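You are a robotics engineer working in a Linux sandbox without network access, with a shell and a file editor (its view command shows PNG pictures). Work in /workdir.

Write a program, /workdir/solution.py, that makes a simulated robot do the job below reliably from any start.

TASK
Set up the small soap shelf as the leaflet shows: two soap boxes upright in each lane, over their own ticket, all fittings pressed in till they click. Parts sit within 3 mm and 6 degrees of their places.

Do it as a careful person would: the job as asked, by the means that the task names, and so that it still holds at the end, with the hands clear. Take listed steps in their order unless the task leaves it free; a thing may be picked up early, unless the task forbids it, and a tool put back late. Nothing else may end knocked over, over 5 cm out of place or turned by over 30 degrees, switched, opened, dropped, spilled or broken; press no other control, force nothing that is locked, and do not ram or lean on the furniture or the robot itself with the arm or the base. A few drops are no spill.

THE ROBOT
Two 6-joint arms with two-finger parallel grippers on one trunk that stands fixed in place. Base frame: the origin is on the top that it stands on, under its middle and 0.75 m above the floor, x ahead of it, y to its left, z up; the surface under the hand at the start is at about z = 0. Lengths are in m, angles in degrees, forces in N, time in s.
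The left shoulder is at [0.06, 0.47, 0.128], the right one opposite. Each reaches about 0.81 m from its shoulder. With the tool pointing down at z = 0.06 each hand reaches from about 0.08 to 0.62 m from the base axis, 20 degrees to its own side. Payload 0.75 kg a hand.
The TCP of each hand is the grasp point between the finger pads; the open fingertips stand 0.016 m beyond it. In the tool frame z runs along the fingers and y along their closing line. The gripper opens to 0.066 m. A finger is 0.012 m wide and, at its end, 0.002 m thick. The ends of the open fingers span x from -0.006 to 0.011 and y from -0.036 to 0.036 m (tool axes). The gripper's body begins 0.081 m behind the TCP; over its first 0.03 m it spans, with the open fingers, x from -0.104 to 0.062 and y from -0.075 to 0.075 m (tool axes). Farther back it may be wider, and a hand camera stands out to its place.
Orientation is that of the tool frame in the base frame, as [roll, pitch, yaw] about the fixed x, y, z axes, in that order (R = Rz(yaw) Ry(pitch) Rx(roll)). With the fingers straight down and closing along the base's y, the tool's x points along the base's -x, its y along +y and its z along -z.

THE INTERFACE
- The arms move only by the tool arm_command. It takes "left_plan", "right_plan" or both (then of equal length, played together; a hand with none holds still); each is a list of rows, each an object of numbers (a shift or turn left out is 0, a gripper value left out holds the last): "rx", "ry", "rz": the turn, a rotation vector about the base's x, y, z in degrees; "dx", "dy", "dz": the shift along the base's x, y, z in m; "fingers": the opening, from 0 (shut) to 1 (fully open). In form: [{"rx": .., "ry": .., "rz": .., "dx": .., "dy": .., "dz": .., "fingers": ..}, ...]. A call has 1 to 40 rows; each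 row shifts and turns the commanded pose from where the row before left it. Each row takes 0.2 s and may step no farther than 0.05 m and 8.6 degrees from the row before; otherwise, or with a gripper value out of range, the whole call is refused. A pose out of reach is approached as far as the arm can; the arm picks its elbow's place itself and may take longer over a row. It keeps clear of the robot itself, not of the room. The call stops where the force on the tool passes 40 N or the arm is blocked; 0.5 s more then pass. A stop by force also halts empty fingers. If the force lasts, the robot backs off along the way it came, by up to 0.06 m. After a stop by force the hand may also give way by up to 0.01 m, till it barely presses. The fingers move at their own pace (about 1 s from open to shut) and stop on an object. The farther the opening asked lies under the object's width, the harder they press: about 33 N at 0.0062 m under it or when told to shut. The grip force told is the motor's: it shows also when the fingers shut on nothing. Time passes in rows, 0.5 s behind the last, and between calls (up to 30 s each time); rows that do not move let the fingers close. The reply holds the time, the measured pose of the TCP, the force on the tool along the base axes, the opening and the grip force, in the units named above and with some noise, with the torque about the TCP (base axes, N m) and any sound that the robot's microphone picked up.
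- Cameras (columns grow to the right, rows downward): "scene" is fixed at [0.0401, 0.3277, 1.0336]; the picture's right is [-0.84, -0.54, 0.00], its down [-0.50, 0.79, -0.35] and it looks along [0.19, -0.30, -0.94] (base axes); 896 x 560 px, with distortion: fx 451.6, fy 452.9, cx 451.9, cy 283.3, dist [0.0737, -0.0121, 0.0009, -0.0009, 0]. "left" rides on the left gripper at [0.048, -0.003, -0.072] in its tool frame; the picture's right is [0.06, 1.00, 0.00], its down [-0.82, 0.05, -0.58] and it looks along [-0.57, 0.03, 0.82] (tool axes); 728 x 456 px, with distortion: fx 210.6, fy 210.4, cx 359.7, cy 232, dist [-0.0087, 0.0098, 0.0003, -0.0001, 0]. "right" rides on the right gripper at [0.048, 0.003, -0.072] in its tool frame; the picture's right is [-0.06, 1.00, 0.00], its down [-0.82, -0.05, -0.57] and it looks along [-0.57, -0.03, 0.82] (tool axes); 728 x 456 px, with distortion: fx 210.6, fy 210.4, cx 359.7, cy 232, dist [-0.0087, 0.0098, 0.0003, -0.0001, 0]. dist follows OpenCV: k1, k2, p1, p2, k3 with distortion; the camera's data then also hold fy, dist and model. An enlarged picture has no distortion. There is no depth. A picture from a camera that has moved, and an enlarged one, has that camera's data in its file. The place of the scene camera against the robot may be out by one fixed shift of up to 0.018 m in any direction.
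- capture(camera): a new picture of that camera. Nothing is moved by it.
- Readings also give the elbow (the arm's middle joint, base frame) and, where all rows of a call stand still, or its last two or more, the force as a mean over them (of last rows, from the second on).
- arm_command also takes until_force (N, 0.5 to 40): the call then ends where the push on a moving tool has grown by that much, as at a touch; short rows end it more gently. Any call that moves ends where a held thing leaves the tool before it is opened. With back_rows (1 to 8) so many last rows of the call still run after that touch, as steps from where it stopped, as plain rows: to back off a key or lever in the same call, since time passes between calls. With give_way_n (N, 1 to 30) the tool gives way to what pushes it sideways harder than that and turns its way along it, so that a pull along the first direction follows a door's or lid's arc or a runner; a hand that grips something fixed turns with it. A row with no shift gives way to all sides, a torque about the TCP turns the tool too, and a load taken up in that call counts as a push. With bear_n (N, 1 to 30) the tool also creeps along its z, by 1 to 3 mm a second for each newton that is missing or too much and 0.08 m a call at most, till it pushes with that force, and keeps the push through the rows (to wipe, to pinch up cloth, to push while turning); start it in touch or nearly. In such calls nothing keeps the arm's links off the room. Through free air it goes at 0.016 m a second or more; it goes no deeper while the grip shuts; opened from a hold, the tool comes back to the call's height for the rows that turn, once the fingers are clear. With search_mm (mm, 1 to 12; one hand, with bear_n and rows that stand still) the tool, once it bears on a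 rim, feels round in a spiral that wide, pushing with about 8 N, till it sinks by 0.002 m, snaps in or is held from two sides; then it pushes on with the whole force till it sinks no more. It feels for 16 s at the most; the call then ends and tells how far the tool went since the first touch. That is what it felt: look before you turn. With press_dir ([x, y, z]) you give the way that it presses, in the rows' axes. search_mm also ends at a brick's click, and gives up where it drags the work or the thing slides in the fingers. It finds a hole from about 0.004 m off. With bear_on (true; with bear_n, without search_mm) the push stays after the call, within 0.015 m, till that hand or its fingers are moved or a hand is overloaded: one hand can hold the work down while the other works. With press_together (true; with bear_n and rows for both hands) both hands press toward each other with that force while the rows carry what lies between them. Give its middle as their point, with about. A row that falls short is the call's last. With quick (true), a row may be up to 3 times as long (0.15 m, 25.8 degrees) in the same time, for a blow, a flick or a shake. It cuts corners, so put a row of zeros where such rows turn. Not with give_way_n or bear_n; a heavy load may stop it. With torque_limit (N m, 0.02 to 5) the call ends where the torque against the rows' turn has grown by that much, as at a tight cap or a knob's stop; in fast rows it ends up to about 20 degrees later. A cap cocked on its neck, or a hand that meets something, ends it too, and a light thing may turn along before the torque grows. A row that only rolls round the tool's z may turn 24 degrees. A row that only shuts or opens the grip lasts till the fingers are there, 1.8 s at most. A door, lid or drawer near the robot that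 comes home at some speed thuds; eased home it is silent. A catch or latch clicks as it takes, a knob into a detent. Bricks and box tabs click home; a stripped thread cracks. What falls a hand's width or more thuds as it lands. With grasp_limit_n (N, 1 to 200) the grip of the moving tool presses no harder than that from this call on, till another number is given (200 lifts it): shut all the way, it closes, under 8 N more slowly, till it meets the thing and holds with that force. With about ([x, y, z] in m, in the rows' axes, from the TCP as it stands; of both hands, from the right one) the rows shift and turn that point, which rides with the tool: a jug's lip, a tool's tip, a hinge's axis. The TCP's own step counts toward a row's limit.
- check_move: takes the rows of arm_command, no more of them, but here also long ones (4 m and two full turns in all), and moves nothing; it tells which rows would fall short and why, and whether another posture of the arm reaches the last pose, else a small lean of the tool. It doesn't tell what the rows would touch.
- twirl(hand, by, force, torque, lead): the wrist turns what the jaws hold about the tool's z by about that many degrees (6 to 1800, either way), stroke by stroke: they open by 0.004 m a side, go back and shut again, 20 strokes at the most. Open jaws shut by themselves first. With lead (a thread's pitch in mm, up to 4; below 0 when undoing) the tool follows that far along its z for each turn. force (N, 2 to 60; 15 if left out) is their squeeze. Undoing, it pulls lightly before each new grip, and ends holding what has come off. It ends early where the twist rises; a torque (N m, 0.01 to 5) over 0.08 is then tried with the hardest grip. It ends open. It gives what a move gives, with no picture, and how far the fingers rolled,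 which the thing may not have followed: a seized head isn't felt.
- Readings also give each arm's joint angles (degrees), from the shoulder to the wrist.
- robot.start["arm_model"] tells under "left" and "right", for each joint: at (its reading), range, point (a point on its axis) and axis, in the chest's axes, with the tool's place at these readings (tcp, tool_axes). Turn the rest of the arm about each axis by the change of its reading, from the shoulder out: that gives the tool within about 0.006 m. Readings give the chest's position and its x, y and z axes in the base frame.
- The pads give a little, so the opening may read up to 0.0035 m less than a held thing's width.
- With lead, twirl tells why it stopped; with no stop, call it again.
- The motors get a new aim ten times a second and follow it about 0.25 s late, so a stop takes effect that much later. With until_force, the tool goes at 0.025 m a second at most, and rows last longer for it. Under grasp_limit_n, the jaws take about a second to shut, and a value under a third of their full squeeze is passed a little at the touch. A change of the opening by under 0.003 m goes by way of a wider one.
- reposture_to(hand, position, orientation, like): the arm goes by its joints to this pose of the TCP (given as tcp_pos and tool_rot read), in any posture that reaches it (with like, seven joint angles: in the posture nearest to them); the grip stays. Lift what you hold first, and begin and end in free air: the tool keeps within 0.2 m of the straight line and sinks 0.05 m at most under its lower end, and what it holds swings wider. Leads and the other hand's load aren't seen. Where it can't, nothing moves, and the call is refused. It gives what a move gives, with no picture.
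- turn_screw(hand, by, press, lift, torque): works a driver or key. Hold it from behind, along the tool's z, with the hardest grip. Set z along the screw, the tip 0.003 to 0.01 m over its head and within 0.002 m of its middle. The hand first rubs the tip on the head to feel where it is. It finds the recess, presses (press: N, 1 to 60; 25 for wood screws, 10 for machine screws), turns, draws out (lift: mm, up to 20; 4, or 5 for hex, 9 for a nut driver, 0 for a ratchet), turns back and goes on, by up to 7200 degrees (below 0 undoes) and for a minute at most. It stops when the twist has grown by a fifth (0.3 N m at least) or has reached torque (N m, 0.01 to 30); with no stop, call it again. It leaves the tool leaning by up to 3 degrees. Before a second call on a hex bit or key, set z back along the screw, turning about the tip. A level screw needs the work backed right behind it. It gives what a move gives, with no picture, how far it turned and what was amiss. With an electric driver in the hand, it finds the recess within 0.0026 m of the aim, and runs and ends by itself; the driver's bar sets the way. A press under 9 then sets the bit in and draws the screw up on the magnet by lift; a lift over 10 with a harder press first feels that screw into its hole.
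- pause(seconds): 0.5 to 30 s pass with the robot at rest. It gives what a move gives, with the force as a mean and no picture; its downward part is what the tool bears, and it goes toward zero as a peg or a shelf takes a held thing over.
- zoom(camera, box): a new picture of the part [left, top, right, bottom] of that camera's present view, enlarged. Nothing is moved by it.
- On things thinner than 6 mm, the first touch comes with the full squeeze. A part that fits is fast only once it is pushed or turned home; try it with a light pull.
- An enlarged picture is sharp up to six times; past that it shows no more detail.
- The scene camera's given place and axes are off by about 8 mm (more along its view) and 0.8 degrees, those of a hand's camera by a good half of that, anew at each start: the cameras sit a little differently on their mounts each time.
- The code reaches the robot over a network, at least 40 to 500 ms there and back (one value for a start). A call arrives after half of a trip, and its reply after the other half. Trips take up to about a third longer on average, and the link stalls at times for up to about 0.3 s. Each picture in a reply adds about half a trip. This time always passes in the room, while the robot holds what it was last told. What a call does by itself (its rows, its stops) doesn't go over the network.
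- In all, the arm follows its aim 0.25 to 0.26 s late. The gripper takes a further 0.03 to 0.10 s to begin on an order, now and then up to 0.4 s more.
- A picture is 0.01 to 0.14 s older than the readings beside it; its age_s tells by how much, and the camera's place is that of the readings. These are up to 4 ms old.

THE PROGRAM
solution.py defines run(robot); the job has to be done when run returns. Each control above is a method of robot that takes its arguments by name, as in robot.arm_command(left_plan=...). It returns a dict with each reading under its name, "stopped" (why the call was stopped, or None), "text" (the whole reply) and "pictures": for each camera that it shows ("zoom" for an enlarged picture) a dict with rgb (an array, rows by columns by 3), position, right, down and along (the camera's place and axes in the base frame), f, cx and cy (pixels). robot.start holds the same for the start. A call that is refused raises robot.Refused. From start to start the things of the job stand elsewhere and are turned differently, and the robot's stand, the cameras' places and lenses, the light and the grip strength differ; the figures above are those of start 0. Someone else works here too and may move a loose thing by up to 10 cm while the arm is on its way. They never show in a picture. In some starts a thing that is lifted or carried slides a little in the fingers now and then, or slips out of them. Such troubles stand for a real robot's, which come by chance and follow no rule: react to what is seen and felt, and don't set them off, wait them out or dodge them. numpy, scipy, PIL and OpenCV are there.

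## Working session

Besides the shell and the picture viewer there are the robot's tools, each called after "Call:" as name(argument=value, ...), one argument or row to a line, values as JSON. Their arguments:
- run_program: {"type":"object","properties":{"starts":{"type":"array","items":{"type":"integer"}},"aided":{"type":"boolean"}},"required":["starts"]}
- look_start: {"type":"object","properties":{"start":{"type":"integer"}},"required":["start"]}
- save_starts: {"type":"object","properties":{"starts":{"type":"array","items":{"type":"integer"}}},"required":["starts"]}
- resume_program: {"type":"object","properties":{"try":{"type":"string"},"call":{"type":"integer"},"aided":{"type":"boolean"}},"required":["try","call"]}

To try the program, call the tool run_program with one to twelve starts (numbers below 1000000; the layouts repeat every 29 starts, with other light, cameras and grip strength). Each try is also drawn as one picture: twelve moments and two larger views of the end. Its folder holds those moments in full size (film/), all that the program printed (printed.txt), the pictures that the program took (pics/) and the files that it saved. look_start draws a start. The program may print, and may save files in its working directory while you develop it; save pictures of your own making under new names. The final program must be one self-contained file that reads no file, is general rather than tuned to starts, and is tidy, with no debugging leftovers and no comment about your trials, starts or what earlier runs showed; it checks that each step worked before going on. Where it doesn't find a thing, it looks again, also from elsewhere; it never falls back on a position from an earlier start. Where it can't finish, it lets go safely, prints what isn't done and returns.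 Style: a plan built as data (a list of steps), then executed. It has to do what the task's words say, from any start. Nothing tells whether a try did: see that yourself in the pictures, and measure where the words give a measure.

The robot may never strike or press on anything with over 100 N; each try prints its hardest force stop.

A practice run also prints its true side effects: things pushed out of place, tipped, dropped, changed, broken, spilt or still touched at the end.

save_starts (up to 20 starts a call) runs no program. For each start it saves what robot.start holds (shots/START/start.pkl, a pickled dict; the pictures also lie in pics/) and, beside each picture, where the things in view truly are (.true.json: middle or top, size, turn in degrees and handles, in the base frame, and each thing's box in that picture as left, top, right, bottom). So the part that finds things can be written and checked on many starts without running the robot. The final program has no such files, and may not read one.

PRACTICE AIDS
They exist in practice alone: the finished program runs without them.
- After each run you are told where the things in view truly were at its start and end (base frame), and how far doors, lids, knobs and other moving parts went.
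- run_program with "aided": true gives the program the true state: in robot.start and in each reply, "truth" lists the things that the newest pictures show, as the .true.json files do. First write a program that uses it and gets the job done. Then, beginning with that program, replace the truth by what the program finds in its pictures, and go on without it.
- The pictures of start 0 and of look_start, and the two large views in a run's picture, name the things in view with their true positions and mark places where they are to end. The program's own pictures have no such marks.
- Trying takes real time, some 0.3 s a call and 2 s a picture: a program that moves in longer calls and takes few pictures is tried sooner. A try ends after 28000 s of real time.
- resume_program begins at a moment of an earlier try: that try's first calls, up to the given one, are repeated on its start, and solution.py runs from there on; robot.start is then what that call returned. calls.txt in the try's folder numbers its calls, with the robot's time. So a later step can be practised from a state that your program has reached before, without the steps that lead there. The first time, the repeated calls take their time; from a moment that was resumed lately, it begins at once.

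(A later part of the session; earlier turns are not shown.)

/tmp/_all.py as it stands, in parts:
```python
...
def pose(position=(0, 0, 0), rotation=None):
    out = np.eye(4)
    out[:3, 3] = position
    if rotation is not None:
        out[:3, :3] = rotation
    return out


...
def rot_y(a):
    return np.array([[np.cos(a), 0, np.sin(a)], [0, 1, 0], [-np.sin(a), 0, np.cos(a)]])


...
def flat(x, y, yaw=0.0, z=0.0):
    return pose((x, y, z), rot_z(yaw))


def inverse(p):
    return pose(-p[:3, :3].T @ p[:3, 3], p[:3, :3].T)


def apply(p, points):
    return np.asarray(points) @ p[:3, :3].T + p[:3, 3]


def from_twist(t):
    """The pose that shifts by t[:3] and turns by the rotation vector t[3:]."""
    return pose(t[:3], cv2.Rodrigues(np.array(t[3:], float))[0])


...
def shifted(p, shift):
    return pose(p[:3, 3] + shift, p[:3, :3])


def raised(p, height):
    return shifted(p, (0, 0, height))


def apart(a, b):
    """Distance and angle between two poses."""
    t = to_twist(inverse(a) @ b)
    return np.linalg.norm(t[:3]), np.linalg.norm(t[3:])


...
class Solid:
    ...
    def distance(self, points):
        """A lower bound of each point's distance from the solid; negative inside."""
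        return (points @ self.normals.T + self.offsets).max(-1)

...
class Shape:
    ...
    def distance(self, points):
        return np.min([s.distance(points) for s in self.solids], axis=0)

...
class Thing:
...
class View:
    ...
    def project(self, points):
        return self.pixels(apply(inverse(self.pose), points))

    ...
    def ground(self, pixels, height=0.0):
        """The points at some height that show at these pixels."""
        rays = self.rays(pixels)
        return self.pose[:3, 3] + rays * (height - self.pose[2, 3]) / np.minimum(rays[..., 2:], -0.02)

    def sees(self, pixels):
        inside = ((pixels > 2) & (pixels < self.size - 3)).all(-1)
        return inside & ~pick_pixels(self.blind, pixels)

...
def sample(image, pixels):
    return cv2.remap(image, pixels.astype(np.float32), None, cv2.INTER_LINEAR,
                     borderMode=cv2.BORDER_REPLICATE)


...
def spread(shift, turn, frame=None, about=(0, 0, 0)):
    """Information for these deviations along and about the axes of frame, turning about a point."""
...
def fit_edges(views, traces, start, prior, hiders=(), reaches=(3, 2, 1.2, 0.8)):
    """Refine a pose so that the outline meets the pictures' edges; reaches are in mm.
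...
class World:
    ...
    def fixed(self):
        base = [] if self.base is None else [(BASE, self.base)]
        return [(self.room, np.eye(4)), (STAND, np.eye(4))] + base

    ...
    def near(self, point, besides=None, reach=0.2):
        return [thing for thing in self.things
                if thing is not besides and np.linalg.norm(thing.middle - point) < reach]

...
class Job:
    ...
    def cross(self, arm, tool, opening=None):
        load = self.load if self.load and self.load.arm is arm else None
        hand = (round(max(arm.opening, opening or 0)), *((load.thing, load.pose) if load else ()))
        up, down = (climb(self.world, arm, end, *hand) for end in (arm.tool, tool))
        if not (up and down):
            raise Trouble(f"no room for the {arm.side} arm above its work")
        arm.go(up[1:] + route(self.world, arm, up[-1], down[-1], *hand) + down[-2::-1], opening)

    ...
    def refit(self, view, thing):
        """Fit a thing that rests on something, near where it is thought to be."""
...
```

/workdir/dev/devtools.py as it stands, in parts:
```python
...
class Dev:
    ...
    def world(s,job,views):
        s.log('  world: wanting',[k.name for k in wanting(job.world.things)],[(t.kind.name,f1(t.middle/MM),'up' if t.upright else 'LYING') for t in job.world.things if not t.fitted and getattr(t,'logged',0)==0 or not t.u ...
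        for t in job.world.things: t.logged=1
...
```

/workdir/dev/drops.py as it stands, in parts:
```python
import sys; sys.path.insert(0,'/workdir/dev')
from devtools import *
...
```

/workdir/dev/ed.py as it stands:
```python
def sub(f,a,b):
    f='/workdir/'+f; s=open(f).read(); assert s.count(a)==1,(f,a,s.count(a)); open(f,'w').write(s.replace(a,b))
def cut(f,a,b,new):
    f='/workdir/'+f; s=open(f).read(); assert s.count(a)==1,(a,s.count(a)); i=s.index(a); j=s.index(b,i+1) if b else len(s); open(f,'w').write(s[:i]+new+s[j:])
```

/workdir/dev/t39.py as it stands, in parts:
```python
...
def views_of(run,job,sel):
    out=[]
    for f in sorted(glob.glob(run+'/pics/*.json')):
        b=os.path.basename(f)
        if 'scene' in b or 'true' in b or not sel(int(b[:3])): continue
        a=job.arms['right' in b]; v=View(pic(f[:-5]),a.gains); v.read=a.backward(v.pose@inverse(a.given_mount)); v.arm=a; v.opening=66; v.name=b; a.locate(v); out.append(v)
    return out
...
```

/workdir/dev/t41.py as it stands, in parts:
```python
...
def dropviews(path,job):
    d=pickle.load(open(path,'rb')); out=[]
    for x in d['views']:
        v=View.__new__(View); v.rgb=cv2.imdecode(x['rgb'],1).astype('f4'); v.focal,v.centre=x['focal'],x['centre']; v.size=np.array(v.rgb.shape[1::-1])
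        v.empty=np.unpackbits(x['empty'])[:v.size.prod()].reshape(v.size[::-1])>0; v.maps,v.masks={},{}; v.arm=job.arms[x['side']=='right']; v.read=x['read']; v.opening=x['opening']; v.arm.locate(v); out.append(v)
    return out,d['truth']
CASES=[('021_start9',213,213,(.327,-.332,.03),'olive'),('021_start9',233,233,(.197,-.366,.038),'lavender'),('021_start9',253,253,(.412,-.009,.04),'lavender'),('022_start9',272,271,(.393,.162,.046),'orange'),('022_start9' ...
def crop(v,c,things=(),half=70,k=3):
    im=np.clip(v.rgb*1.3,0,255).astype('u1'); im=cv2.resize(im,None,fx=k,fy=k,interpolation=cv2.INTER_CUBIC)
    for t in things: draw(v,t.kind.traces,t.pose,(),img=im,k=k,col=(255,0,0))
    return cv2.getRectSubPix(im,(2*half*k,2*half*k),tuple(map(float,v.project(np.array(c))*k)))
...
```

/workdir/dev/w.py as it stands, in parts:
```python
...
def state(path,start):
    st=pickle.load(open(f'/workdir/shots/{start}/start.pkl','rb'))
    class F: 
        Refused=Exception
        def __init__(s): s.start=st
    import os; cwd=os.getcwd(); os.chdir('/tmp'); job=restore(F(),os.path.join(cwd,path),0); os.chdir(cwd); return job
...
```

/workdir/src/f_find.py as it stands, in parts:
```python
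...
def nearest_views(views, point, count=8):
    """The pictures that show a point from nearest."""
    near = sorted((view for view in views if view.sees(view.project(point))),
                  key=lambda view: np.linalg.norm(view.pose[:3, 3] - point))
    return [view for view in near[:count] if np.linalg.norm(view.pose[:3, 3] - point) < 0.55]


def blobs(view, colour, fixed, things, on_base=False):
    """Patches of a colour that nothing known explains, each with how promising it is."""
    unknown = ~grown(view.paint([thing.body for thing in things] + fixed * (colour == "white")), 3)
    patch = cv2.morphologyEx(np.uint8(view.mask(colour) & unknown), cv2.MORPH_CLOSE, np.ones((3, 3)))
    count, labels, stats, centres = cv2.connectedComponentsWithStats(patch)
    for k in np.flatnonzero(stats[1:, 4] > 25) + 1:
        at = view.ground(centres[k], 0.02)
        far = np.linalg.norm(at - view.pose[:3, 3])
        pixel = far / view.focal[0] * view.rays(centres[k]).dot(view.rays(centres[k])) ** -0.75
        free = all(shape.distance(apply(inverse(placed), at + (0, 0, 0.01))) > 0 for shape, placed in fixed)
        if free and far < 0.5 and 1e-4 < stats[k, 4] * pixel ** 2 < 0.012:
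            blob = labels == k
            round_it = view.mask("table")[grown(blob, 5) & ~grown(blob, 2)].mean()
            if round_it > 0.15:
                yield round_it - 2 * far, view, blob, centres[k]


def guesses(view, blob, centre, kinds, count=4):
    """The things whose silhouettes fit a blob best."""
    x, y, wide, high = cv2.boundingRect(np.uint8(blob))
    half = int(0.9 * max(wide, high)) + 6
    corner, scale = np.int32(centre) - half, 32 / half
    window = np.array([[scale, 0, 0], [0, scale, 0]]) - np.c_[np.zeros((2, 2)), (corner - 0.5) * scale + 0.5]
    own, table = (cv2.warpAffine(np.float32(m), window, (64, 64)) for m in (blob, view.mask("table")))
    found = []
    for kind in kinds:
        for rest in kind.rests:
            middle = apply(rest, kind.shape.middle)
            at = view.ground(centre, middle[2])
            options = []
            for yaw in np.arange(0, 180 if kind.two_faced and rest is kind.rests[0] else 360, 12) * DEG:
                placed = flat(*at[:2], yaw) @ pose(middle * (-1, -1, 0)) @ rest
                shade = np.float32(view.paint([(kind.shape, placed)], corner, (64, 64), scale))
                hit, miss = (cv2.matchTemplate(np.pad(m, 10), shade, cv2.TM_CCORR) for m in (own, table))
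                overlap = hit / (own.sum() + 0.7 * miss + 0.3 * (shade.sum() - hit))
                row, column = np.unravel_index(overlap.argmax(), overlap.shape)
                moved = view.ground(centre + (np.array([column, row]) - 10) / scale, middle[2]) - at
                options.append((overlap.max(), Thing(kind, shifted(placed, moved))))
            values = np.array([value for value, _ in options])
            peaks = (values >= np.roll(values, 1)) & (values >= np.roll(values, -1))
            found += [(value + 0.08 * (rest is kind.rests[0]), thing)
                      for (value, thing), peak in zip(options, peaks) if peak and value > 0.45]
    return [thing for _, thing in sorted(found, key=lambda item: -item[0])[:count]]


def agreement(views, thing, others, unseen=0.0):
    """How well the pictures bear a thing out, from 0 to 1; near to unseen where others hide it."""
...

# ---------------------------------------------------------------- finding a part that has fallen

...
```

```bash
cd /workdir; cat > /tmp/e.py <<'EOF'
import sys; sys.path.insert(0,'/workdir/dev')
from ed import *
F='src/f_find.py'
sub(F,'''def blobs(view, colour, fixed, things, on_base=False):
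    """Patches of a colour that nothing known explains, each with how promising it is."""''','''def blobs(view, colour, fixed, things, on_table=True):
    """Patches of a colour that nothing known explains, each with how promising it is."""''')
sub(F,'''        free = all(shape.distance(apply(inverse(placed), at + (0, 0, 0.01))) > 0 for shape, placed in fixed)
''','''        free = all(shape.distance(apply(inverse(placed), at + (0, 0, 0.01))) > 0 for shape, placed in fixed)
''')
sub(F,'''            if round_it > 0.15:''','''            if round_it > 0.15 or not on_table:''')
sub(F,'''def guesses(view, blob, centre, kinds, count=4):
    """The things whose silhouettes fit a blob best."""''','''def guesses(view, blob, centre, kinds, floor=0.0, count=4):
    """The things, resting at some height, whose silhouettes fit a blob best."""''')
sub(F,'''            middle = apply(rest, kind.shape.middle)
''','''            middle = apply(rest, kind.shape.middle) + (0, 0, floor)
''')
sub(F,'''flat(*at[:2], yaw) @ pose(middle''','''flat(*at[:2], yaw, floor) @ pose(middle''')
s=open('/workdir/'+F).read()
s=s[:s.index('# ---------------------------------------------------------------- finding a part that has fallen')]
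s+='''# ---------------------------------------------------------------- finding a part that has moved or fallen

def tumbled(views, eye, guess, things):
    """Poses like a guess for a thing that may lean on others or lie on top of them, with their scores."""
    kind, middle, ray = guess.kind, guess.kind.shape.middle, guess.middle - eye
    start = max((Thing(kind, shifted(guess.pose, ray * up / ray[2])) for up in np.arange(-0.01, 0.05, 0.01)),
                key=lambda thing: agreement(views, thing, things))
    hiders = [thing for thing in things if np.linalg.norm(thing.middle - start.middle) < 0.15]
    for tilt in [(0, 0), *arc((0, 0), 30 * DEG, 0, 270, 4)] * (agreement(views, start, things) > 0.3):
        axis = np.r_[tilt, 0] @ start.pose[:3, :3]
        tilted = start.pose @ pose(middle) @ from_twist(np.r_[0, 0, 0, axis]) @ pose(-middle)
        fit = fit_edges(views, kind.traces, tilted, spread(20 * MM, 30 * DEG, about=middle), hiders,
                        (14, 14, 10, 7, 5, 3, 2, 1.5))
        thing = Thing(kind, fit.pose)
        yield (agreement(views, thing, things) + fit.support) / 2, thing


def settled(thing):
    """The same thing at rest on the table, if it very nearly is."""
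    shape = thing.kind.shape
    for rest in shape.rests:
        up = thing.pose[:3, :3] @ rest[2, :3]
        placed = pose(thing.middle) @ from_twist(np.r_[0, 0, 0, np.cross(up, (0, 0, 1))])
        placed = placed @ pose(rotation=thing.pose[:3, :3]) @ pose(-shape.middle)
        lowest = apply(placed, shape.corners)[:, 2].min()
        if up[2] > math.cos(6 * DEG) and abs(lowest) < 5 * MM:
            return Thing(thing.kind, raised(placed, -lowest))
    return thing


def right_way_up(views, box):
    """A box turned over if its label tells so: the bold name stands in the label's upper half."""
    across, heights = np.meshgrid(np.arange(-16, 17, 2), np.arange(5, 47.1, 0.5))
    evidence = 0.5 * box.pose[2, 2]
    for view in views:
        face = np.full_like(heights, 15 * np.sign(apply(inverse(box.pose), view.pose[:3, 3])[1]))
        pixels = view.project(apply(box.pose, np.dstack([across, face, heights]) * MM))
        if view.sees(pixels).all():
            pale = sample(view.rgb, pixels).min(2).mean(1)
            blank = cv2.morphologyEx(pale[None], cv2.MORPH_CLOSE, np.ones((1, 21)))[0]
            above = heights[:, 0] - heights[np.convolve(blank, np.ones(51), "same").argmax(), 0]
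            evidence += (blank - pale) @ (np.clip(above / 3, -1, 1) * (abs(above) < 11)) / (blank.max() + 1)
    over = pose(2 * box.kind.shape.middle, rot_y(np.pi))
    return box if evidence > 0 else Thing(box.kind, box.pose @ over)


def find_again(views, fixed, others, kind):
    """A part of some kind that the pictures show besides the others, however it lies; none if in doubt."""
    best, tried = (0.66, None), np.zeros((0, 3))
    patches = [patch for view in views for patch in blobs(view, kind.colour, fixed, others, on_table=False)]
    for _, view, blob, centre in sorted(patches, key=lambda patch: -patch[0]):
        at = view.ground(centre, 0.02)
        if best[0] < 0.82 and len(tried) < 12 and (np.linalg.norm(tried - at, axis=1) < 0.05).sum() < 3:
            tried = np.vstack([tried, at])
            on_base = gap((kind.shape, pose(at)), fixed[-1]) < 0
            for guess in guesses(view, blob, centre, [kind], 0.04 * on_base):
                for score, thing in tumbled(nearest_views(views, guess.middle), view.pose[:3, 3], guess, others):
                    DEV.log('    tumbled', kind.name, thing.middle, round(score, 2))
                    if score > best[0] and all(gap(thing.body, other.body) > -5 * MM for other in others):
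                        best = (score, settled(thing))
    return right_way_up(views, best[1]) if best[1] and kind in BOXES.values() else best[1]
'''
open('/workdir/'+F,'w').write(s)
EOF
python3 /tmp/e.py; cd dev; cat > t42.py <<'EOF'
from t41 import *
rows=[]; L=[]
DEV.log=lambda *a:L.append(a)
for run,s,n,c,col in CASES:
    job=state(f'../runs/{run}/state{s}.pkl',9); V,T=dropviews(f'../runs/{run}/drop{n}.pkl',job); W=job.world; K=BOXES[col]; t0=time.process_time(); L.clear()
    t=find_again(V,W.fixed,W.things,K); print(len(L),[(f1(l[2]/MM),l[3]) for l in sorted(L,key=lambda l:-l[3])[:6]])
    if t: print(col,f1(t.middle/MM-np.array(c)/MM),'tilt %.0f'%np.degrees(np.arccos(min(1,t.pose[2,2]))),'%.1fs'%(time.process_time()-t0))
    rows.append(np.hstack([crop(v,c,[t] if t else [],half=55) for v in V]))
cv2.imwrite('m.png',np.vstack(rows)[:,:,::-1])
EOF
python3 t42.py; python3 t41.py >/tmp/o; cat /tmp/o; python3 t42.py >/dev/null
```

```text
[('olive soap box', [0.269, -0.253, 0.026], 44.0, 0), ('olive soap box', [0.327, -0.332, 0.03], 127.0, 25)]
[('lavender soap box', [0.197, -0.366, 0.038], 100.0, 90), ('lavender soap box', [0.344, -0.149, 0.026], 178.0, 0)]
[('lavender soap box', [0.197, -0.366, 0.038], 100.0, 90), ('lavender soap box', [0.412, -0.009, 0.04], -70.0, 25)]
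[('orange soap box', [0.393, 0.162, 0.046], -11.0, 86), ('orange soap box', [0.247, -0.103, 0.026], -10.0, 0)]
[('orange soap box', [0.393, 0.162, 0.046], -11.0, 86), ('orange soap box', [0.419, 0.194, 0.084], -60.0, 9)]Traceback (most recent call last):
  File "/workdir/dev/t42.py", line 6, in <module>
    t=find_again(V,W.fixed,W.things,K); print(len(L),[(f1(l[2]/MM),l[3]) for l in sorted(L,key=lambda l:-l[3])[:6]])
  File "/tmp/_all.py", line 1168, in find_again
    for score, thing in tumbled(nearest_views(views, guess.middle), view.pose[:3, 3], guess, others):
                        ~~~~~~~^^^^^^^^^^^^^^^^^^^^^^^^^^^^^^^^^^^^^^^^^^^^^^^^^^^^^^^^^^^^^^^^^^^^^
  File "/tmp/_all.py", line 1120, in tumbled
    for tilt in [(0, 0), *arc((0, 0), 30 * DEG, 0, 270, 4)] * (agreement(views, start, things) > 0.3):
                ~~~~~~~~~~~~~~~~~~~~~~~~~~~~~~~~~~~~~~~~~~~~^~~~~~~~~~~~~~~~~~~~~~~~~~~~~~~~~~~~~~~~~
TypeError: can't multiply sequence by non-int of type 'numpy.bool'
Traceback (most recent call last):
  File "/workdir/dev/t42.py", line 6, in <module>
    t=find_again(V,W.fixed,W.things,K); print(len(L),[(f1(l[2]/MM),l[3]) for l in sorted(L,key=lambda l:-l[3])[:6]])
  File "/tmp/_all.py", line 1168, in find_again
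    for score, thing in tumbled(nearest_views(views, guess.middle), view.pose[:3, 3], guess, others):
                        ~~~~~~~^^^^^^^^^^^^^^^^^^^^^^^^^^^^^^^^^^^^^^^^^^^^^^^^^^^^^^^^^^^^^^^^^^^^^
  File "/tmp/_all.py", line 1120, in tumbled
    for tilt in [(0, 0), *arc((0, 0), 30 * DEG, 0, 270, 4)] * (agreement(views, start, things) > 0.3):
                ~~~~~~~~~~~~~~~~~~~~~~~~~~~~~~~~~~~~~~~~~~~~^~~~~~~~~~~~~~~~~~~~~~~~~~~~~~~~~~~~~~~~~
TypeError: can't multiply sequence by non-int of type 'numpy.bool'
```

```bash
cd /workdir; cat > /tmp/e.py <<'EOF'
import sys; sys.path.insert(0,'/workdir/dev')
from ed import *
F='src/f_find.py'
sub(F,'''    hiders = [thing for thing in things if np.linalg.norm(thing.middle - start.middle) < 0.15]
    for tilt in [(0, 0), *arc((0, 0), 30 * DEG, 0, 270, 4)] * (agreement(views, start, things) > 0.3):''','''    if agreement(views, start, things) < 0.3:
        return
    hiders = [thing for thing in things if np.linalg.norm(thing.middle - start.middle) < 0.15]
    for tilt in [(0, 0), *arc((0, 0), 30 * DEG, 0, 270, 4)]:''')
EOF
python3 /tmp/e.py; cd dev; python3 t42.py
```

```text
60 [('[327.8 -329.7 29.8]', np.float64(0.81)), ('[327.8 -329.7 29.8]', np.float64(0.81)), ('[327.8 -329.7 29.8]', np.float64(0.81)), ('[327.8 -329.7 29.8]', np.float64(0.81)), ('[327.8 -329.7 29.8]', np.float64(0.81)), ('[327.8 -329.7 29.8]', np.float64(0.81))]
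olive [0.8 2.3 -0.2] tilt 25 9.4s
20 [('[198.9 -364.4 38.7]', np.float64(0.84)), ('[198.9 -364.4 38.7]', np.float64(0.84)), ('[198.9 -364.4 38.7]', np.float64(0.84)), ('[198.9 -364.4 38.7]', np.float64(0.84)), ('[198.9 -364.4 38.7]', np.float64(0.84)), ('[198.9 -364.4 38.7]', np.float64(0.84))]
lavender [1.9 1.6 -0.2] tilt 90 3.3s
20 [('[413.2 -6.8 39.4]', np.float64(0.9)), ('[413.2 -6.8 39.4]', np.float64(0.9)), ('[413.2 -6.8 39.4]', np.float64(0.9)), ('[413.2 -6.8 39.4]', np.float64(0.9)), ('[413.1 10.0 32.6]', np.float64(0.6)), ('[413.2 10.0 32.6]', np.float64(0.6))]
lavender [1.2 2.2 -0.6] tilt 25 3.4s
40 [('[394.1 164.3 45.1]', np.float64(0.83)), ('[394.1 164.3 45.1]', np.float64(0.83)), ('[394.1 164.3 45.1]', np.float64(0.83)), ('[394.1 164.3 45.1]', np.float64(0.82)), ('[394.1 164.3 45.1]', np.float64(0.82)), ('[394.2 139.2 103.0]', np.float64(0.5))]
orange [1.1 2.3 -0.9] tilt 86 6.3s
60 [('[419.8 196.2 83.4]', np.float64(0.78)), ('[417.2 200.6 84.4]', np.float64(0.54)), ('[413.2 207.1 74.1]', np.float64(0.52)), ('[413.2 207.1 74.1]', np.float64(0.52)), ('[413.2 207.4 85.5]', np.float64(0.5)), ('[413.1 207.4 85.6]', np.float64(0.5))]
orange [0.8 2.2 -0.6] tilt 9 10.2s
```

View /workdir/dev/m.png

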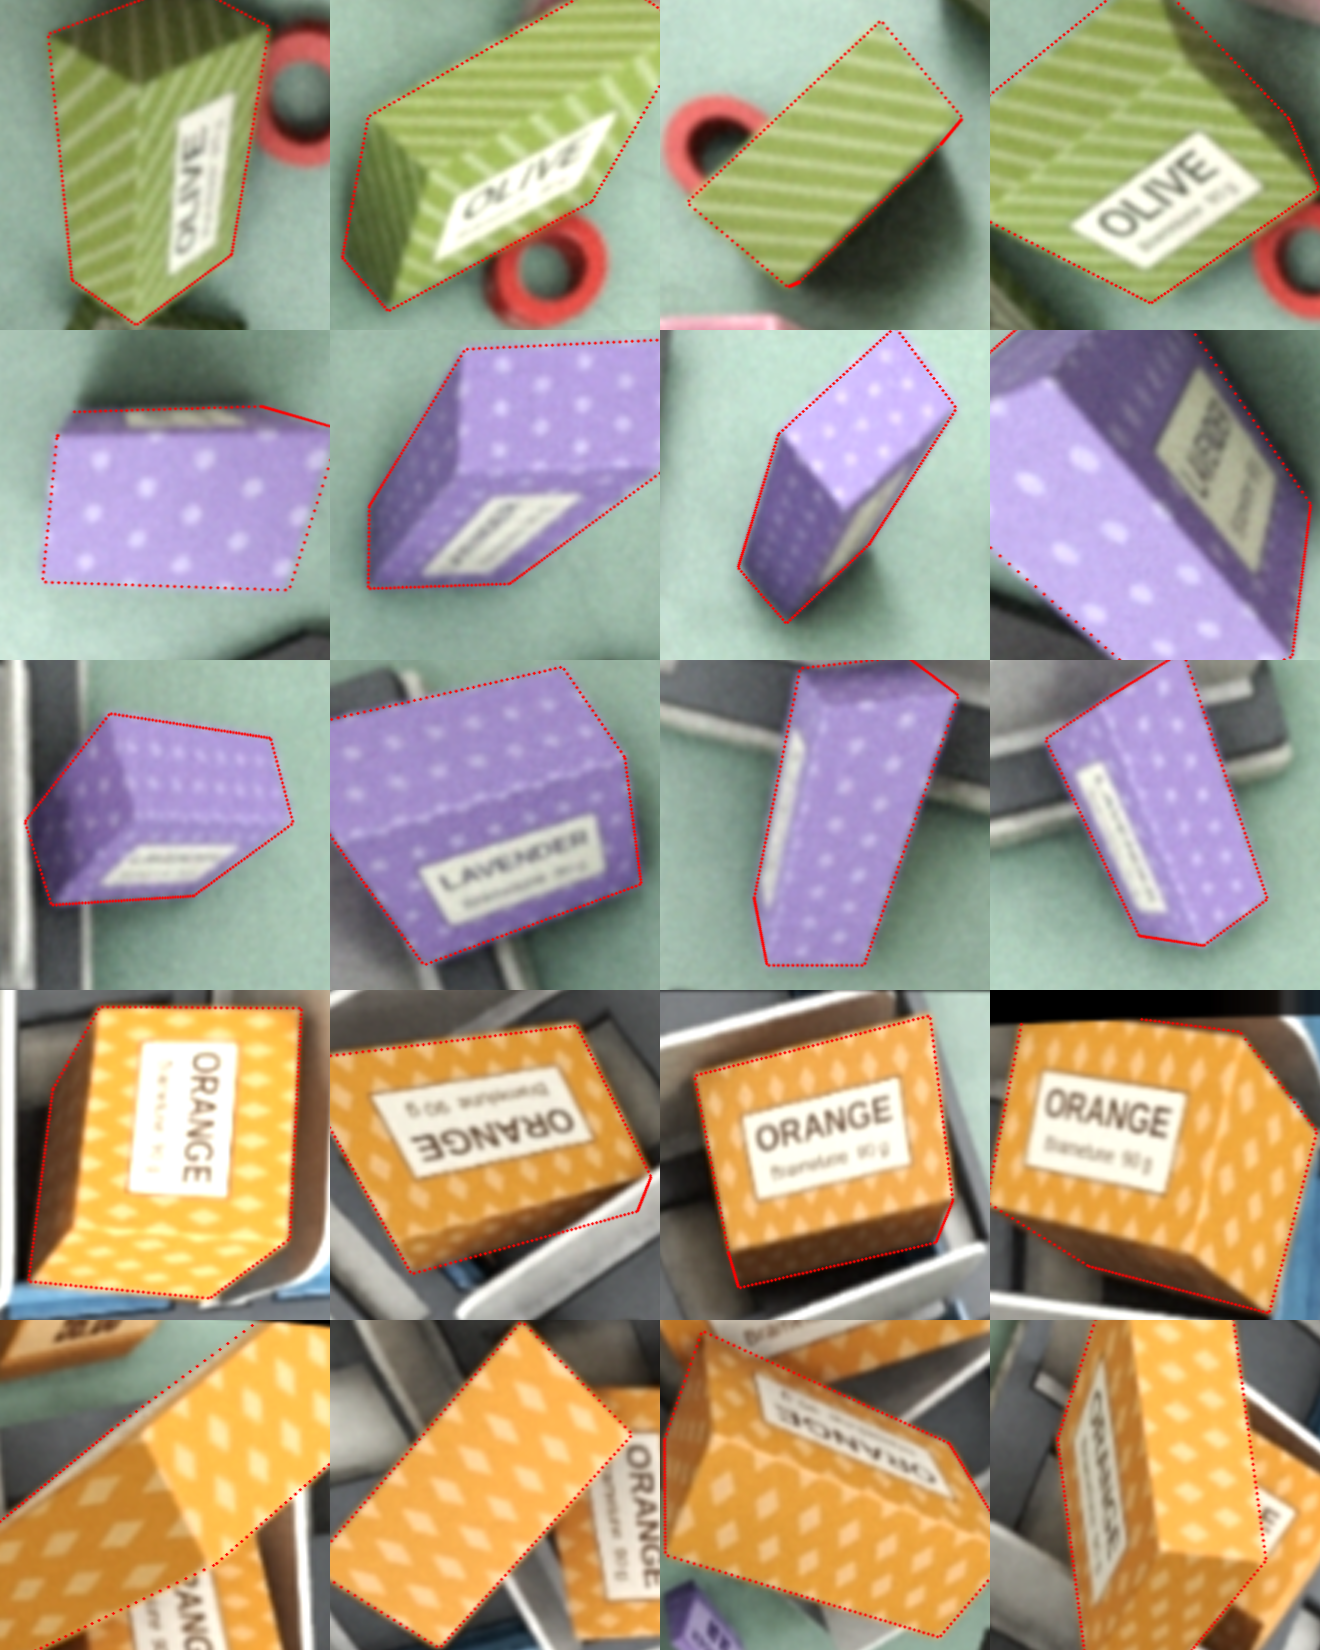

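```bash
cd /workdir/dev; cat > t44.py <<'EOF'
from t39 import *
import re
L=[]; DEV.log=lambda *a:L.append(a)
for run in sys.argv[1:]:
    n=int(run.split('start')[1]); sts=sorted(int(re.findall(r'state(\d+)',f)[0]) for f in glob.glob(run+'/state*.pkl'))
    job=state(f'{run}/state{sts[0]}.pkl',n); V=views_of(run,job,lambda k:0<k<sts[0]); W=job.world
    for t in W.things:
        L.clear(); t0=time.process_time(); others=[o for o in W.things if o is not t]; near=nearest_views(V,t.middle,4)
        r=find_again(near,W.fixed,others,t.kind); sc=max([l[3] for l in L],default=0)
        if r:
            d=min((apart(t.pose,r.pose@flat(0,0,a)) for a in ([0,np.pi] if t.kind.two_faced else [0])),key=lambda x:x[1])
            s='%.1f mm %.1f deg'%(d[0]/MM,d[1]/DEG)+(' BAD' if d[0]>.005 or d[1]>.1 or not r.upright else '')
        else: s='none'
        print(run[-10:],t.kind.name,'%.2f'%sc,s,'far %.2f'%np.mean([np.linalg.norm(v.pose[:3,3]-t.middle) for v in near]),'%.0fs'%(time.process_time()-t0),flush=True)
EOF
export OMP_NUM_THREADS=1; timeout 560 python3 t44.py ../runs/017_start0 ../runs/018_start3 > /tmp/o1 2>&1 & timeout 560 python3 t44.py ../runs/019_start8 ../runs/019_start16 > /tmp/o2 2>&1; wait; cat /tmp/o1 /tmp/o2
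```

```text
017_start0 lavender ticket 0.88 1.0 mm 0.9 deg far 0.34 2s
017_start0 lavender box 0.86 0.6 mm 0.1 deg far 0.33 3s
017_start0 lavender box 0.91 0.6 mm 0.1 deg far 0.30 2s
017_start0 olive box 0.90 1.1 mm 1.1 deg far 0.29 3s
017_start0 olive ticket 0.76 0.9 mm 1.7 deg far 0.34 5s
017_start0 olive box 0.83 0.6 mm 0.3 deg far 0.30 2s
017_start0 orange box 0.98 0.5 mm 0.1 deg far 0.28 3s
017_start0 orange ticket 0.91 1.2 mm 0.4 deg far 0.37 2s
017_start0 orange box 0.93 1.3 mm 1.6 deg far 0.33 2s
017_start0 divider 0.80 0.2 mm 0.3 deg far 0.29 5s
017_start0 divider 0.84 0.3 mm 0.7 deg far 0.29 1s
017_start0 divider 0.92 1.7 mm 0.7 deg far 0.29 2s
017_start0 divider 0.73 6.0 mm 6.8 deg BAD far 0.30 2s
017_start0 flag 0.90 1.3 mm 0.9 deg far 0.34 2s
017_start0 back stop 0.81 0.6 mm 2.5 deg far 0.32 8s
017_start0 back stop 0.91 0.9 mm 0.3 deg BAD far 0.37 3s
017_start0 back stop 0.89 0.2 mm 2.7 deg far 0.42 3s
017_start0 front fence 0.83 0.8 mm 0.6 deg far 0.33 2s
017_start0 front fence 0.86 0.2 mm 0.2 deg far 0.31 4s
017_start0 front fence 0.94 1.9 mm 1.4 deg far 0.35 2s
018_start3 lavender ticket 0.82 0.7 mm 1.8 deg far 0.30 6s
018_start3 lavender box 0.82 1.9 mm 5.0 deg far 0.32 8s
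018_start3 lavender box 0.83 0.8 mm 0.5 deg far 0.36 3s
018_start3 olive box 0.78 1.0 mm 0.8 deg far 0.28 7s
018_start3 orange box 0.88 0.4 mm 0.7 deg far 0.29 2s
018_start3 orange ticket 0.94 0.3 mm 1.4 deg far 0.32 3s
018_start3 orange box 0.79 2.9 mm 1.1 deg far 0.32 8s
018_start3 divider 0.87 0.3 mm 0.0 deg far 0.29 1s
018_start3 divider 0.77 49.7 mm 177.8 deg BAD far 0.31 4s
018_start3 divider 0.88 0.5 mm 0.4 deg far 0.32 1s
018_start3 divider 0.89 0.8 mm 0.9 deg far 0.35 1s
018_start3 back stop 0.94 0.4 mm 0.7 deg far 0.29 3s
018_start3 back stop 0.97 1.8 mm 0.9 deg far 0.30 3s
018_start3 back stop 0.95 1.5 mm 2.0 deg far 0.33 3s
018_start3 front fence 0.91 1.3 mm 0.1 deg far 0.32 2s
018_start3 front fence 0.88 4.2 mm 2.4 deg far 0.37 1s
018_start3 front fence 0.93 2.2 mm 0.1 deg far 0.37 1s
018_start3 flag 0.76 0.6 mm 0.9 deg far 0.31 7s
018_start3 olive box 0.75 7.0 mm 3.9 deg BAD far 0.30 6s
018_start3 olive ticket 0.73 4.6 mm 179.4 deg BAD far 0.43 4s
019_start8 lavender ticket 0.92 3.9 mm 178.6 deg BAD far 0.27 3s
019_start8 lavender box 0.82 0.5 mm 0.6 deg far 0.28 8s
019_start8 lavender box 0.91 0.5 mm 0.5 deg far 0.29 2s
019_start8 olive ticket 0.75 0.1 mm 0.6 deg far 0.30 6s
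019_start8 olive box 0.89 0.7 mm 0.3 deg far 0.30 2s
019_start8 olive box 0.88 0.6 mm 0.3 deg far 0.28 3s
019_start8 orange box 0.92 0.6 mm 1.1 deg far 0.30 3s
019_start8 orange ticket 0.95 1.0 mm 0.4 deg far 0.35 2s
019_start8 orange box 0.94 0.8 mm 0.3 deg far 0.31 2s
019_start8 divider 0.91 0.3 mm 0.1 deg far 0.29 2s
019_start8 divider 0.89 0.5 mm 0.2 deg far 0.31 1s
019_start8 divider 0.89 0.5 mm 0.2 deg far 0.28 3s
019_start8 divider 0.91 2.5 mm 0.4 deg far 0.35 1s
019_start8 flag 0.90 0.3 mm 0.2 deg far 0.25 1s
019_start8 back stop 0.96 1.6 mm 0.7 deg far 0.30 3s
019_start8 back stop 0.98 1.6 mm 1.3 deg far 0.31 3s
019_start8 back stop 0.94 1.4 mm 2.0 deg far 0.35 3s
019_start8 front fence 0.89 0.5 mm 0.6 deg far 0.30 2s
019_start8 front fence 0.89 0.2 mm 0.4 deg far 0.29 2s
019_start8 front fence 0.94 1.0 mm 0.5 deg far 0.33 1s
19_start16 lavender ticket 0.82 2.3 mm 179.8 deg BAD far 0.40 6s
19_start16 lavender box 0.95 0.8 mm 0.4 deg far 0.27 3s
19_start16 lavender box 0.93 1.1 mm 0.7 deg far 0.30 3s
19_start16 olive ticket 0.88 0.8 mm 0.5 deg far 0.33 2s
19_start16 olive box 0.85 0.4 mm 0.1 deg far 0.28 3s
19_start16 olive box 0.85 1.6 mm 0.7 deg far 0.31 2s
19_start16 orange box 0.96 0.5 mm 0.2 deg far 0.27 3s
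19_start16 orange ticket 0.96 0.8 mm 0.3 deg far 0.37 2s
19_start16 orange box 0.94 1.4 mm 0.5 deg far 0.29 3s
19_start16 divider 0.93 1.1 mm 0.3 deg far 0.28 3s
19_start16 divider 0.93 0.4 mm 0.1 deg far 0.33 2s
19_start16 divider 0.88 0.8 mm 0.6 deg far 0.29 1s
19_start16 divider 0.93 0.9 mm 0.2 deg far 0.32 1s
19_start16 flag 0.92 0.8 mm 0.2 deg far 0.27 2s
19_start16 back stop 0.95 0.8 mm 0.8 deg far 0.34 3s
19_start16 back stop 0.96 0.4 mm 1.9 deg far 0.28 3s
19_start16 back stop 0.95 1.3 mm 1.5 deg far 0.35 3s
19_start16 front fence 0.89 0.7 mm 1.8 deg far 0.30 2s
19_start16 front fence 0.91 0.8 mm 0.5 deg far 0.30 2s
19_start16 front fence 0.92 0.3 mm 0.8 deg far 0.33 2s
```

```bash
cd /workdir/runs; grep -H TROUBLE 01[4-9]_*/log.txt | cut -c1-170; ls 019_start8 | head -30; ls 019_start8/pics | tail -12
```

```text
016_start3/log.txt:  TROUBLE at call 344: the olive box is not where it was; open 66.1 tips [102.2 -168.9 86.4]
016_start3/log.txt:  TROUBLE at call 508: no olive ticket can be brought to its place; open 66.1 tips [313.6 135.2 70.1]
016_start3/log.txt:  TROUBLE at call 518: no olive ticket can be brought to its place; open 66.1 tips [274.5 139.3 146.6]
016_start3/log.txt:  TROUBLE at call 529: no olive ticket can be brought to its place; open 66.1 tips [388.2 53.8 181.1]
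016_start3/log.txt:  TROUBLE at call 539: no olive ticket can be brought to its place; open 66.1 tips [325.3 152.5 174.1]
016_start3/log.txt:  TROUBLE at call 550: no olive ticket can be brought to its place; open 66.1 tips [322.7 269.6 174.4]
016_start3/log.txt:  TROUBLE at call 554: the left arm stopped: stopped in row 2 (left hand): the arm was blocked (upper arm on something outside); the commanded pose is 
016_start3/log.txt:  TROUBLE at call 559: the left arm stopped: stopped in row 12 (left hand): the arm was blocked; the commanded pose is now the measured one; open 66.1 
016_start3/log.txt:  TROUBLE at call 564: the left arm stopped: stopped in row 12 (left hand): the arm was blocked (upper arm on something outside); the commanded pose is
016_start3/log.txt:  TROUBLE at call 571: the left arm stopped: stopped in row 11 (left hand): the arm was blocked; the commanded pose is now the measured one; open 66.1 
016_start3/log.txt:  TROUBLE at call 581: no olive ticket can be brought to its place; open 66.1 tips [-52.7 350.0 176.8]
016_start3/log.txt:  TROUBLE at call 584: the left arm stopped: stopped in row 10 (left hand): the arm was blocked (upper arm on something outside); the commanded pose is
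016_start3/log.txt:  TROUBLE at call 589: the left arm stopped: stopped in row 6 (left hand): the arm was blocked (upper arm on something outside); the commanded pose is 
016_start3/log.txt:  TROUBLE at call 599: no olive ticket can be brought to its place; open 66.1 tips [135.2 322.2 134.0]
016_start3/log.txt:  TROUBLE at call 606: the left arm stopped: stopped in row 4 (left hand): the arm was blocked (upper arm on something outside); the commanded pose is 
016_start3/log.txt:TROUBLE the olive ticket at 0, -64.7 mm on the base could not be placed
017_start0/log.txt:  TROUBLE at call 187: the front fence is not where it was; open 65.3 tips [521.4 384.9 57.2]
017_start0/log.txt:  TROUBLE at call 342: the lavender box has slid in the fingers; open 29.3 tips [368.0 58.9 121.7]
017_start0/log.txt:  TROUBLE at call 361: the lavender box has slid in the fingers; open 29.3 tips [366.7 60.3 120.5]
017_start1/log.txt:  TROUBLE at call 319: the lavender box is not where it was; open 66.0 tips [135.6 -177.4 80.9]
017_start1/log.txt:  TROUBLE at call 516: the right arm stopped: stopped in row 3 (right hand): the force on the tool passed its limit at 40 N (the readings are from afte
017_start1/log.txt:  TROUBLE at call 577: the flag does not click; open 5.3 tips [301.6 -100.5 51.9]
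017_start1/log.txt:  TROUBLE at call 581: the flag has slid in the fingers; open 5.0 tips [304.4 -99.6 99.5]
017_start1/log.txt:  TROUBLE at call 594: the flag does not click; open 5.0 tips [303.4 -101.6 44.1]
017_start2/log.txt:  TROUBLE at call 213: something is in the way of the hand; open 22.1 tips [467.7 28.1 14.4]
017_start2/log.txt:  TROUBLE at call 301: the right arm stopped: stopped in row 8 (right hand): the held thing left the tool; the commanded pose is now the measured one; 
017_start4/log.txt:  TROUBLE at call 319: the orange box is not where it was; open 65.9 tips [230.6 -62.1 81.9]
018_start3/log.txt:  TROUBLE at call 428: the lavender ticket is not where it was; open 65.8 tips [426.4 261.2 57.4]
018_start3/log.txt:  TROUBLE at call 502: the orange ticket has slid in the fingers; open 52.8 tips [314.8 -32.3 76.4]
018_start3/log.txt:  TROUBLE at call 505: the orange ticket has slid in the fingers; open 52.8 tips [317.3 -31.5 89.1]
018_start5/log.txt:  TROUBLE at call 223: the front fence has slid in the fingers; open 1.8 tips [337.5 -34.8 76.0]
018_start5/log.txt:  TROUBLE at call 226: the front fence has slid in the fingers; open 1.8 tips [340.2 -31.0 84.7]
018_start5/log.txt:  TROUBLE at call 484: the back stop has popped out again; open 13.9 tips [426.6 -33.4 90.9]
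018_start5/log.txt:  TROUBLE at call 524: something is in the way of the hand; open 32.1 tips [491.9 27.2 20.9]
018_start5/log.txt:  TROUBLE at call 554: the lavender ticket is not where it was; open 65.9 tips [181.2 -62.6 57.2]
018_start5/log.txt:  TROUBLE at call 566: the lavender ticket is not where it was; open 65.9 tips [179.3 -62.9 58.0]
018_start5/log.txt:  TROUBLE at call 578: the lavender ticket is not where it was; open 65.9 tips [182.0 -61.9 55.7]
018_start5/log.txt:  TROUBLE at call 659: the orange ticket has slid in the fingers; open 52.8 tips [312.8 -36.2 78.5]
018_start5/log.txt:  TROUBLE at call 703: the flag has slid in the fingers; open 4.8 tips [311.9 -81.6 104.3]
018_start5/log.txt:  TROUBLE at call 717: the flag does not click; open 4.8 tips [308.7 -77.5 52.2]
018_start6/log.txt:  TROUBLE at call 475: the back stop has popped out again; open 13.8 tips [454.5 48.0 95.7]
018_start6/log.txt:  TROUBLE at call 506: the back stop has popped out again; open 13.8 tips [453.6 48.0 88.1]
018_start6/log.txt:  TROUBLE at call 607: the olive ticket has slid in the fingers; open 52.9 tips [341.2 46.0 78.0]
018_start6/log.txt:  TROUBLE at call 671: the flag does not click; open 4.8 tips [339.8 -86.4 56.1]
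018_start6/log.txt:  TROUBLE at call 675: the flag has slid in the fingers; open 4.8 tips [341.0 -88.5 101.7]
018_start7/log.txt:  TROUBLE at call 314: the fingers did not close on the olive box; open 33.0 tips [502.8 -409.6 36.2]
018_start7/log.txt:  TROUBLE at call 332: the fingers did not close on the olive box; open 32.6 tips [502.3 -409.3 34.6]
018_start7/log.txt:  TROUBLE at call 350: the fingers did not close on the olive box; open 32.8 tips [503.2 -410.2 36.2]
018_start7/log.txt:  TROUBLE at call 368: the fingers did not close on the olive box; open 33.0 tips [503.5 -410.2 37.2]
018_start7/log.txt:  TROUBLE at call 386: the fingers did not close on the olive box; open 32.3 tips [504.2 -410.0 37.2]
018_start7/log.txt:  TROUBLE at call 404: the fingers did not close on the olive box; open 33.0 tips [505.2 -409.0 37.4]
018_start7/log.txt:  TROUBLE at call 422: the fingers did not close on the olive box; open 33.0 tips [505.1 -408.3 35.7]
018_start7/log.txt:  TROUBLE at call 532: the back stop does not click; open 2.9 tips [238.1 -85.5 54.8]
019_start16/log.txt:  TROUBLE at call 265: stopped in row 2 (right hand): the held thing left the tool; open 0.0 tips [125.4 -120.0 86.1]
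019_start16/log.txt:  TROUBLE at call 339: the lavender box does not come down as it should; open 29.3 tips [179.7 -17.7 47.0]
019_start16/log.txt:  TROUBLE at call 343: the lavender box has slid in the fingers; open 29.3 tips [183.0 -179.4 84.4]
019_start16/log.txt:  TROUBLE at call 362: stopped in row 11 (right hand): the held thing left the tool; open 0.0 tips [187.8 -10.5 157.9]
019_start16/log.txt:  TROUBLE at call 372: no lavender box can be brought to its place; open 66.0 tips [170.7 10.3 152.9]
019_start16/log.txt:  TROUBLE at call 382: no lavender box can be brought to its place; open 66.0 tips [170.2 11.9 152.6]
019_start16/log.txt:  TROUBLE at call 392: no lavender box can be brought to its place; open 66.0 tips [170.6 13.1 153.0]
019_start16/log.txt:  TROUBLE at call 402: no lavender box can be brought to its place; open 66.0 tips [171.4 9.9 152.3]
019_start16/log.txt:  TROUBLE at call 412: no lavender box can be brought to its place; open 66.0 tips [170.5 11.0 153.6]
019_start16/log.txt:  TROUBLE at call 422: no lavender box can be brought to its place; open 66.0 tips [167.0 13.5 151.2]
019_start16/log.txt:  TROUBLE at call 432: no lavender box can be brought to its place; open 66.0 tips [169.4 11.0 154.6]
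019_start17/log.txt:  TROUBLE at call 143: the divider has slid in the fingers; open 1.9 tips [139.1 63.2 57.1]
019_start17/log.txt:  TROUBLE at call 240: the front fence has met the rim of its slot; open 1.9 tips [386.0 -43.3 30.4]
019_start17/log.txt:  TROUBLE at call 320: the olive box does not come down as it should; open 29.2 tips [403.7 46.5 62.6]
019_start17/log.txt:  TROUBLE at call 372: stopped in row 2 (right hand): the held thing left the tool; open 0.0 tips [321.2 -159.9 87.8]
019_start17/log.txt:  TROUBLE at call 390: the fingers did not close on the lavender box; open 37.8 tips [312.7 -188.8 38.7]
019_start17/log.txt:  TROUBLE at call 658: stopped in row 2 (left hand): the force on the tool passed its limit at 40 N (the readings are from after the stop); open 52.9 
019_start17/log.txt:  TROUBLE at call 693: the flag does not click; open 4.9 tips [357.5 -89.0 54.8]
019_start17/log.txt:  TROUBLE at call 697: the flag has slid in the fingers; open 4.9 tips [359.8 -89.3 104.7]
019_start8/log.txt:  TROUBLE at call 295: stopped in row 9 (right hand): the held thing left the tool; open 0.0 tips [416.0 -248.4 165.4]
019_start8/log.txt:  TROUBLE at call 315: the olive box has slid in the fingers; open 29.0 tips [326.4 -35.2 119.8]
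019_start8/log.txt:  TROUBLE at call 573: no flag can be brought to its place; open 66.0 tips [281.9 -123.0 70.0]
019_start8/log.txt:  TROUBLE at call 583: no flag can be brought to its place; open 66.0 tips [395.5 -53.3 176.7]
019_start8/log.txt:  TROUBLE at call 593: no flag can be brought to its place; open 66.0 tips [395.7 -51.7 176.9]
019_start8/log.txt:  TROUBLE at call 603: no flag can be brought to its place; open 66.0 tips [396.1 -51.9 175.5]
019_start8/log.txt:  TROUBLE at call 613: no flag can be brought to its place; open 66.0 tips [396.5 -52.5 174.7]
019_start8/log.txt:  TROUBLE at call 623: no flag can be brought to its place; open 66.0 tips [395.0 -52.0 175.8]
019_start8/log.txt:  TROUBLE at call 633: no flag can be brought to its place; open 66.0 tips [396.3 -51.2 177.0]
019_start8/log.txt:  TROUBLE at call 643: no flag can be brought to its place; open 66.0 tips [396.0 -51.9 175.7]
019_start8/log.txt:  TROUBLE at call 653: no flag can be brought to its place; open 66.0 tips [397.2 -51.5 175.7]
019_start8/log.txt:  TROUBLE at call 663: no flag can be brought to its place; open 66.0 tips [396.8 -51.0 171.0]
calls.txt
film
film.png
held109.pkl
held127.pkl
held147.pkl
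held165.pkl
held185.pkl
held202.pkl
held220.pkl
held239.pkl
held257.pkl
held275.pkl
held315.pkl
held318.pkl
held339.pkl
held361.pkl
held383.pkl
held404.pkl
held427.pkl
held447.pkl
held466.pkl
held491.pkl
held509.pkl
held526.pkl
held545.pkl
held564.pkl
held92.pkl
log.txt
pics
710_right.json
710_right.png
712_right.json
712_right.png
716_right.json
716_right.png
718_right.json
718_right.png
720_right.json
720_right.png
722_right.json
722_right.png
```

```bash
cd /workdir/dev; cat > t45.py <<'EOF'
from t39 import *
import re
for run in sorted(glob.glob('../runs/01[789]_*')):
    n=int(run.split('start')[1])
    for l in open(run+'/log.txt'):
        m=re.match(r'#\d+ call (\d+) t=\d+ the (.*?) at .*from \[(.*?)\]',l)
        if not m: continue
        c=int(m[1]); at=np.array(m[3].split(),float)*MM
        job=state(f'{run}/state{c}.pkl',n); t=min(job.world.things,key=lambda t:np.linalg.norm(t.middle-at))
        if t.kind.two_faced: continue
        v=views_of(run,job,lambda k:c<k<c+7)
        if not v: continue
        v=v[0]; a=job.refit(v,t); p=t.pose; t.pose=a.pose@flat(0,0,np.pi); b=job.refit(v,t)
        sa,sb=(agreement([v],Thing(t.kind,f.pose),job.world.near(t.middle,t)) for f in(a,b))
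        print(run[-10:],c,t.kind.name,'%.2f %d %.2f | %.2f %d %.2f'%(a.support,a.count,sa,b.support,b.count,sb),'!!' if b.support>a.support-.1 else '')
EOF
python3 t45.py
```

```text
017_start0 470 back stop 0.00 0 0.00 | 0.00 0 0.00 !!
017_start0 588 orange ticket 0.00 0 0.00 | 0.00 0 0.00 !!
017_start1 394 back stop 0.00 0 0.00 | 0.00 0 0.00 !!
017_start1 416 back stop 0.00 0 0.00 | 0.00 0 0.00 !!
017_start1 437 back stop 0.78 87 0.55 | 0.66 59 0.52 
017_start1 473 lavender ticket 0.99 97 0.81 | 0.68 54 0.61 
017_start1 533 orange ticket 0.00 0 0.00 | 0.00 0 0.00 !!
017_start2 395 back stop 0.00 0 0.00 | 0.00 0 0.00 !!
017_start2 421 back stop 1.00 142 0.85 | 0.37 63 0.51 
017_start2 467 lavender ticket 0.00 0 0.00 | 0.00 0 0.00 !!
017_start2 514 orange ticket 0.00 0 0.00 | 0.00 0 0.00 !!
017_start4 456 back stop 0.00 0 0.00 | 0.00 0 0.00 !!
017_start4 507 back stop 0.00 0 0.00 | 0.00 0 0.00 !!
017_start4 566 olive ticket 0.00 0 0.00 | 0.00 0 0.00 !!
017_start4 583 olive ticket 0.00 0 0.00 | 0.00 0 0.00 !!
017_start4 604 orange ticket 0.00 0 0.00 | 0.00 0 0.00 !!
018_start3 352 back stop 0.00 0 0.00 | 0.00 0 0.00 !!
018_start3 370 back stop 0.00 0 0.00 | 0.00 0 0.00 !!
018_start3 389 back stop 0.00 0 0.00 | 0.00 0 0.00 !!
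018_start3 406 back stop 0.00 0 0.00 | 0.00 0 0.00 !!
018_start3 474 olive ticket 0.00 0 0.00 | 0.00 0 0.00 !!
018_start3 492 orange ticket 0.82 69 0.71 | 0.55 46 0.63 
018_start5 401 back stop 0.26 46 0.28 | 0.19 31 0.20 !!
018_start5 441 back stop 0.99 174 0.72 | 0.54 89 0.67 
018_start5 494 back stop 0.00 0 0.00 | 0.00 0 0.00 !!
018_start5 515 lavender ticket 0.28 29 0.54 | 0.29 31 0.49 !!
018_start5 535 lavender ticket 0.81 73 0.81 | 0.69 60 0.81 
018_start5 564 lavender ticket 0.00 0 0.00 | 0.00 0 0.00 !!
018_start5 576 lavender ticket 0.00 0 0.00 | 0.00 0 0.00 !!
018_start5 608 olive ticket 0.00 0 0.00 | 0.00 0 0.00 !!
018_start5 626 olive ticket 0.00 0 0.00 | 0.00 0 0.00 !!
018_start5 648 orange ticket 0.00 0 0.00 | 0.00 0 0.00 !!
018_start5 669 orange ticket 0.00 0 0.00 | 0.00 0 0.00 !!
018_start6 81 olive ticket 0.95 116 0.70 | 0.72 86 0.49 
018_start6 434 back stop 0.00 0 0.00 | 0.00 0 0.00 !!
018_start6 485 back stop 0.00 0 0.00 | 0.00 0 0.00 !!
018_start6 556 back stop 0.00 0 0.00 | 0.00 0 0.00 !!
018_start6 578 lavender ticket 0.00 0 0.00 | 0.00 0 0.00 !!
018_start6 597 olive ticket 0.97 117 0.85 | 0.65 78 0.65 
018_start6 617 olive ticket 0.00 0 0.00 | 0.00 0 0.00 !!
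018_start6 634 orange ticket 0.96 124 0.84 | 0.48 62 0.58 
018_start7 476 back stop 0.00 0 0.00 | 0.00 0 0.00 !!
018_start7 512 back stop 0.00 0 0.00 | 0.00 0 0.00 !!
018_start7 543 back stop 0.00 0 0.00 | 0.00 0 0.00 !!
018_start7 568 lavender ticket 0.91 118 0.86 | 0.29 38 0.68 
018_start7 626 orange ticket 0.00 0 0.00 | 0.00 0 0.00 !!
19_start17 505 back stop 0.00 0 0.00 | 0.00 0 0.00 !!
19_start17 523 back stop 0.45 34 0.50 | 0.45 30 0.50 !!
19_start17 561 back stop 0.00 0 0.00 | 0.00 0 0.00 !!
19_start17 578 back stop 0.00 0 0.00 | 0.00 0 0.00 !!
19_start17 619 olive ticket 0.00 0 0.00 | 0.00 0 0.00 !!
019_start8 416 back stop 1.00 157 0.85 | 0.34 60 0.52 
019_start8 515 lavender ticket 0.93 40 0.67 | 0.90 38 0.70 !!
019_start8 534 olive ticket 0.00 0 0.00 | 0.00 0 0.00 !!
019_start9 412 back stop 0.00 0 0.00 | 0.00 0 0.00 !!
019_start9 430 back stop 0.00 0 0.00 | 0.00 0 0.00 !!
019_start9 465 back stop 0.00 0 0.00 | 0.00 0 0.00 !!
019_start9 517 orange ticket 0.00 0 0.00 | 0.00 0 0.00 !!
```

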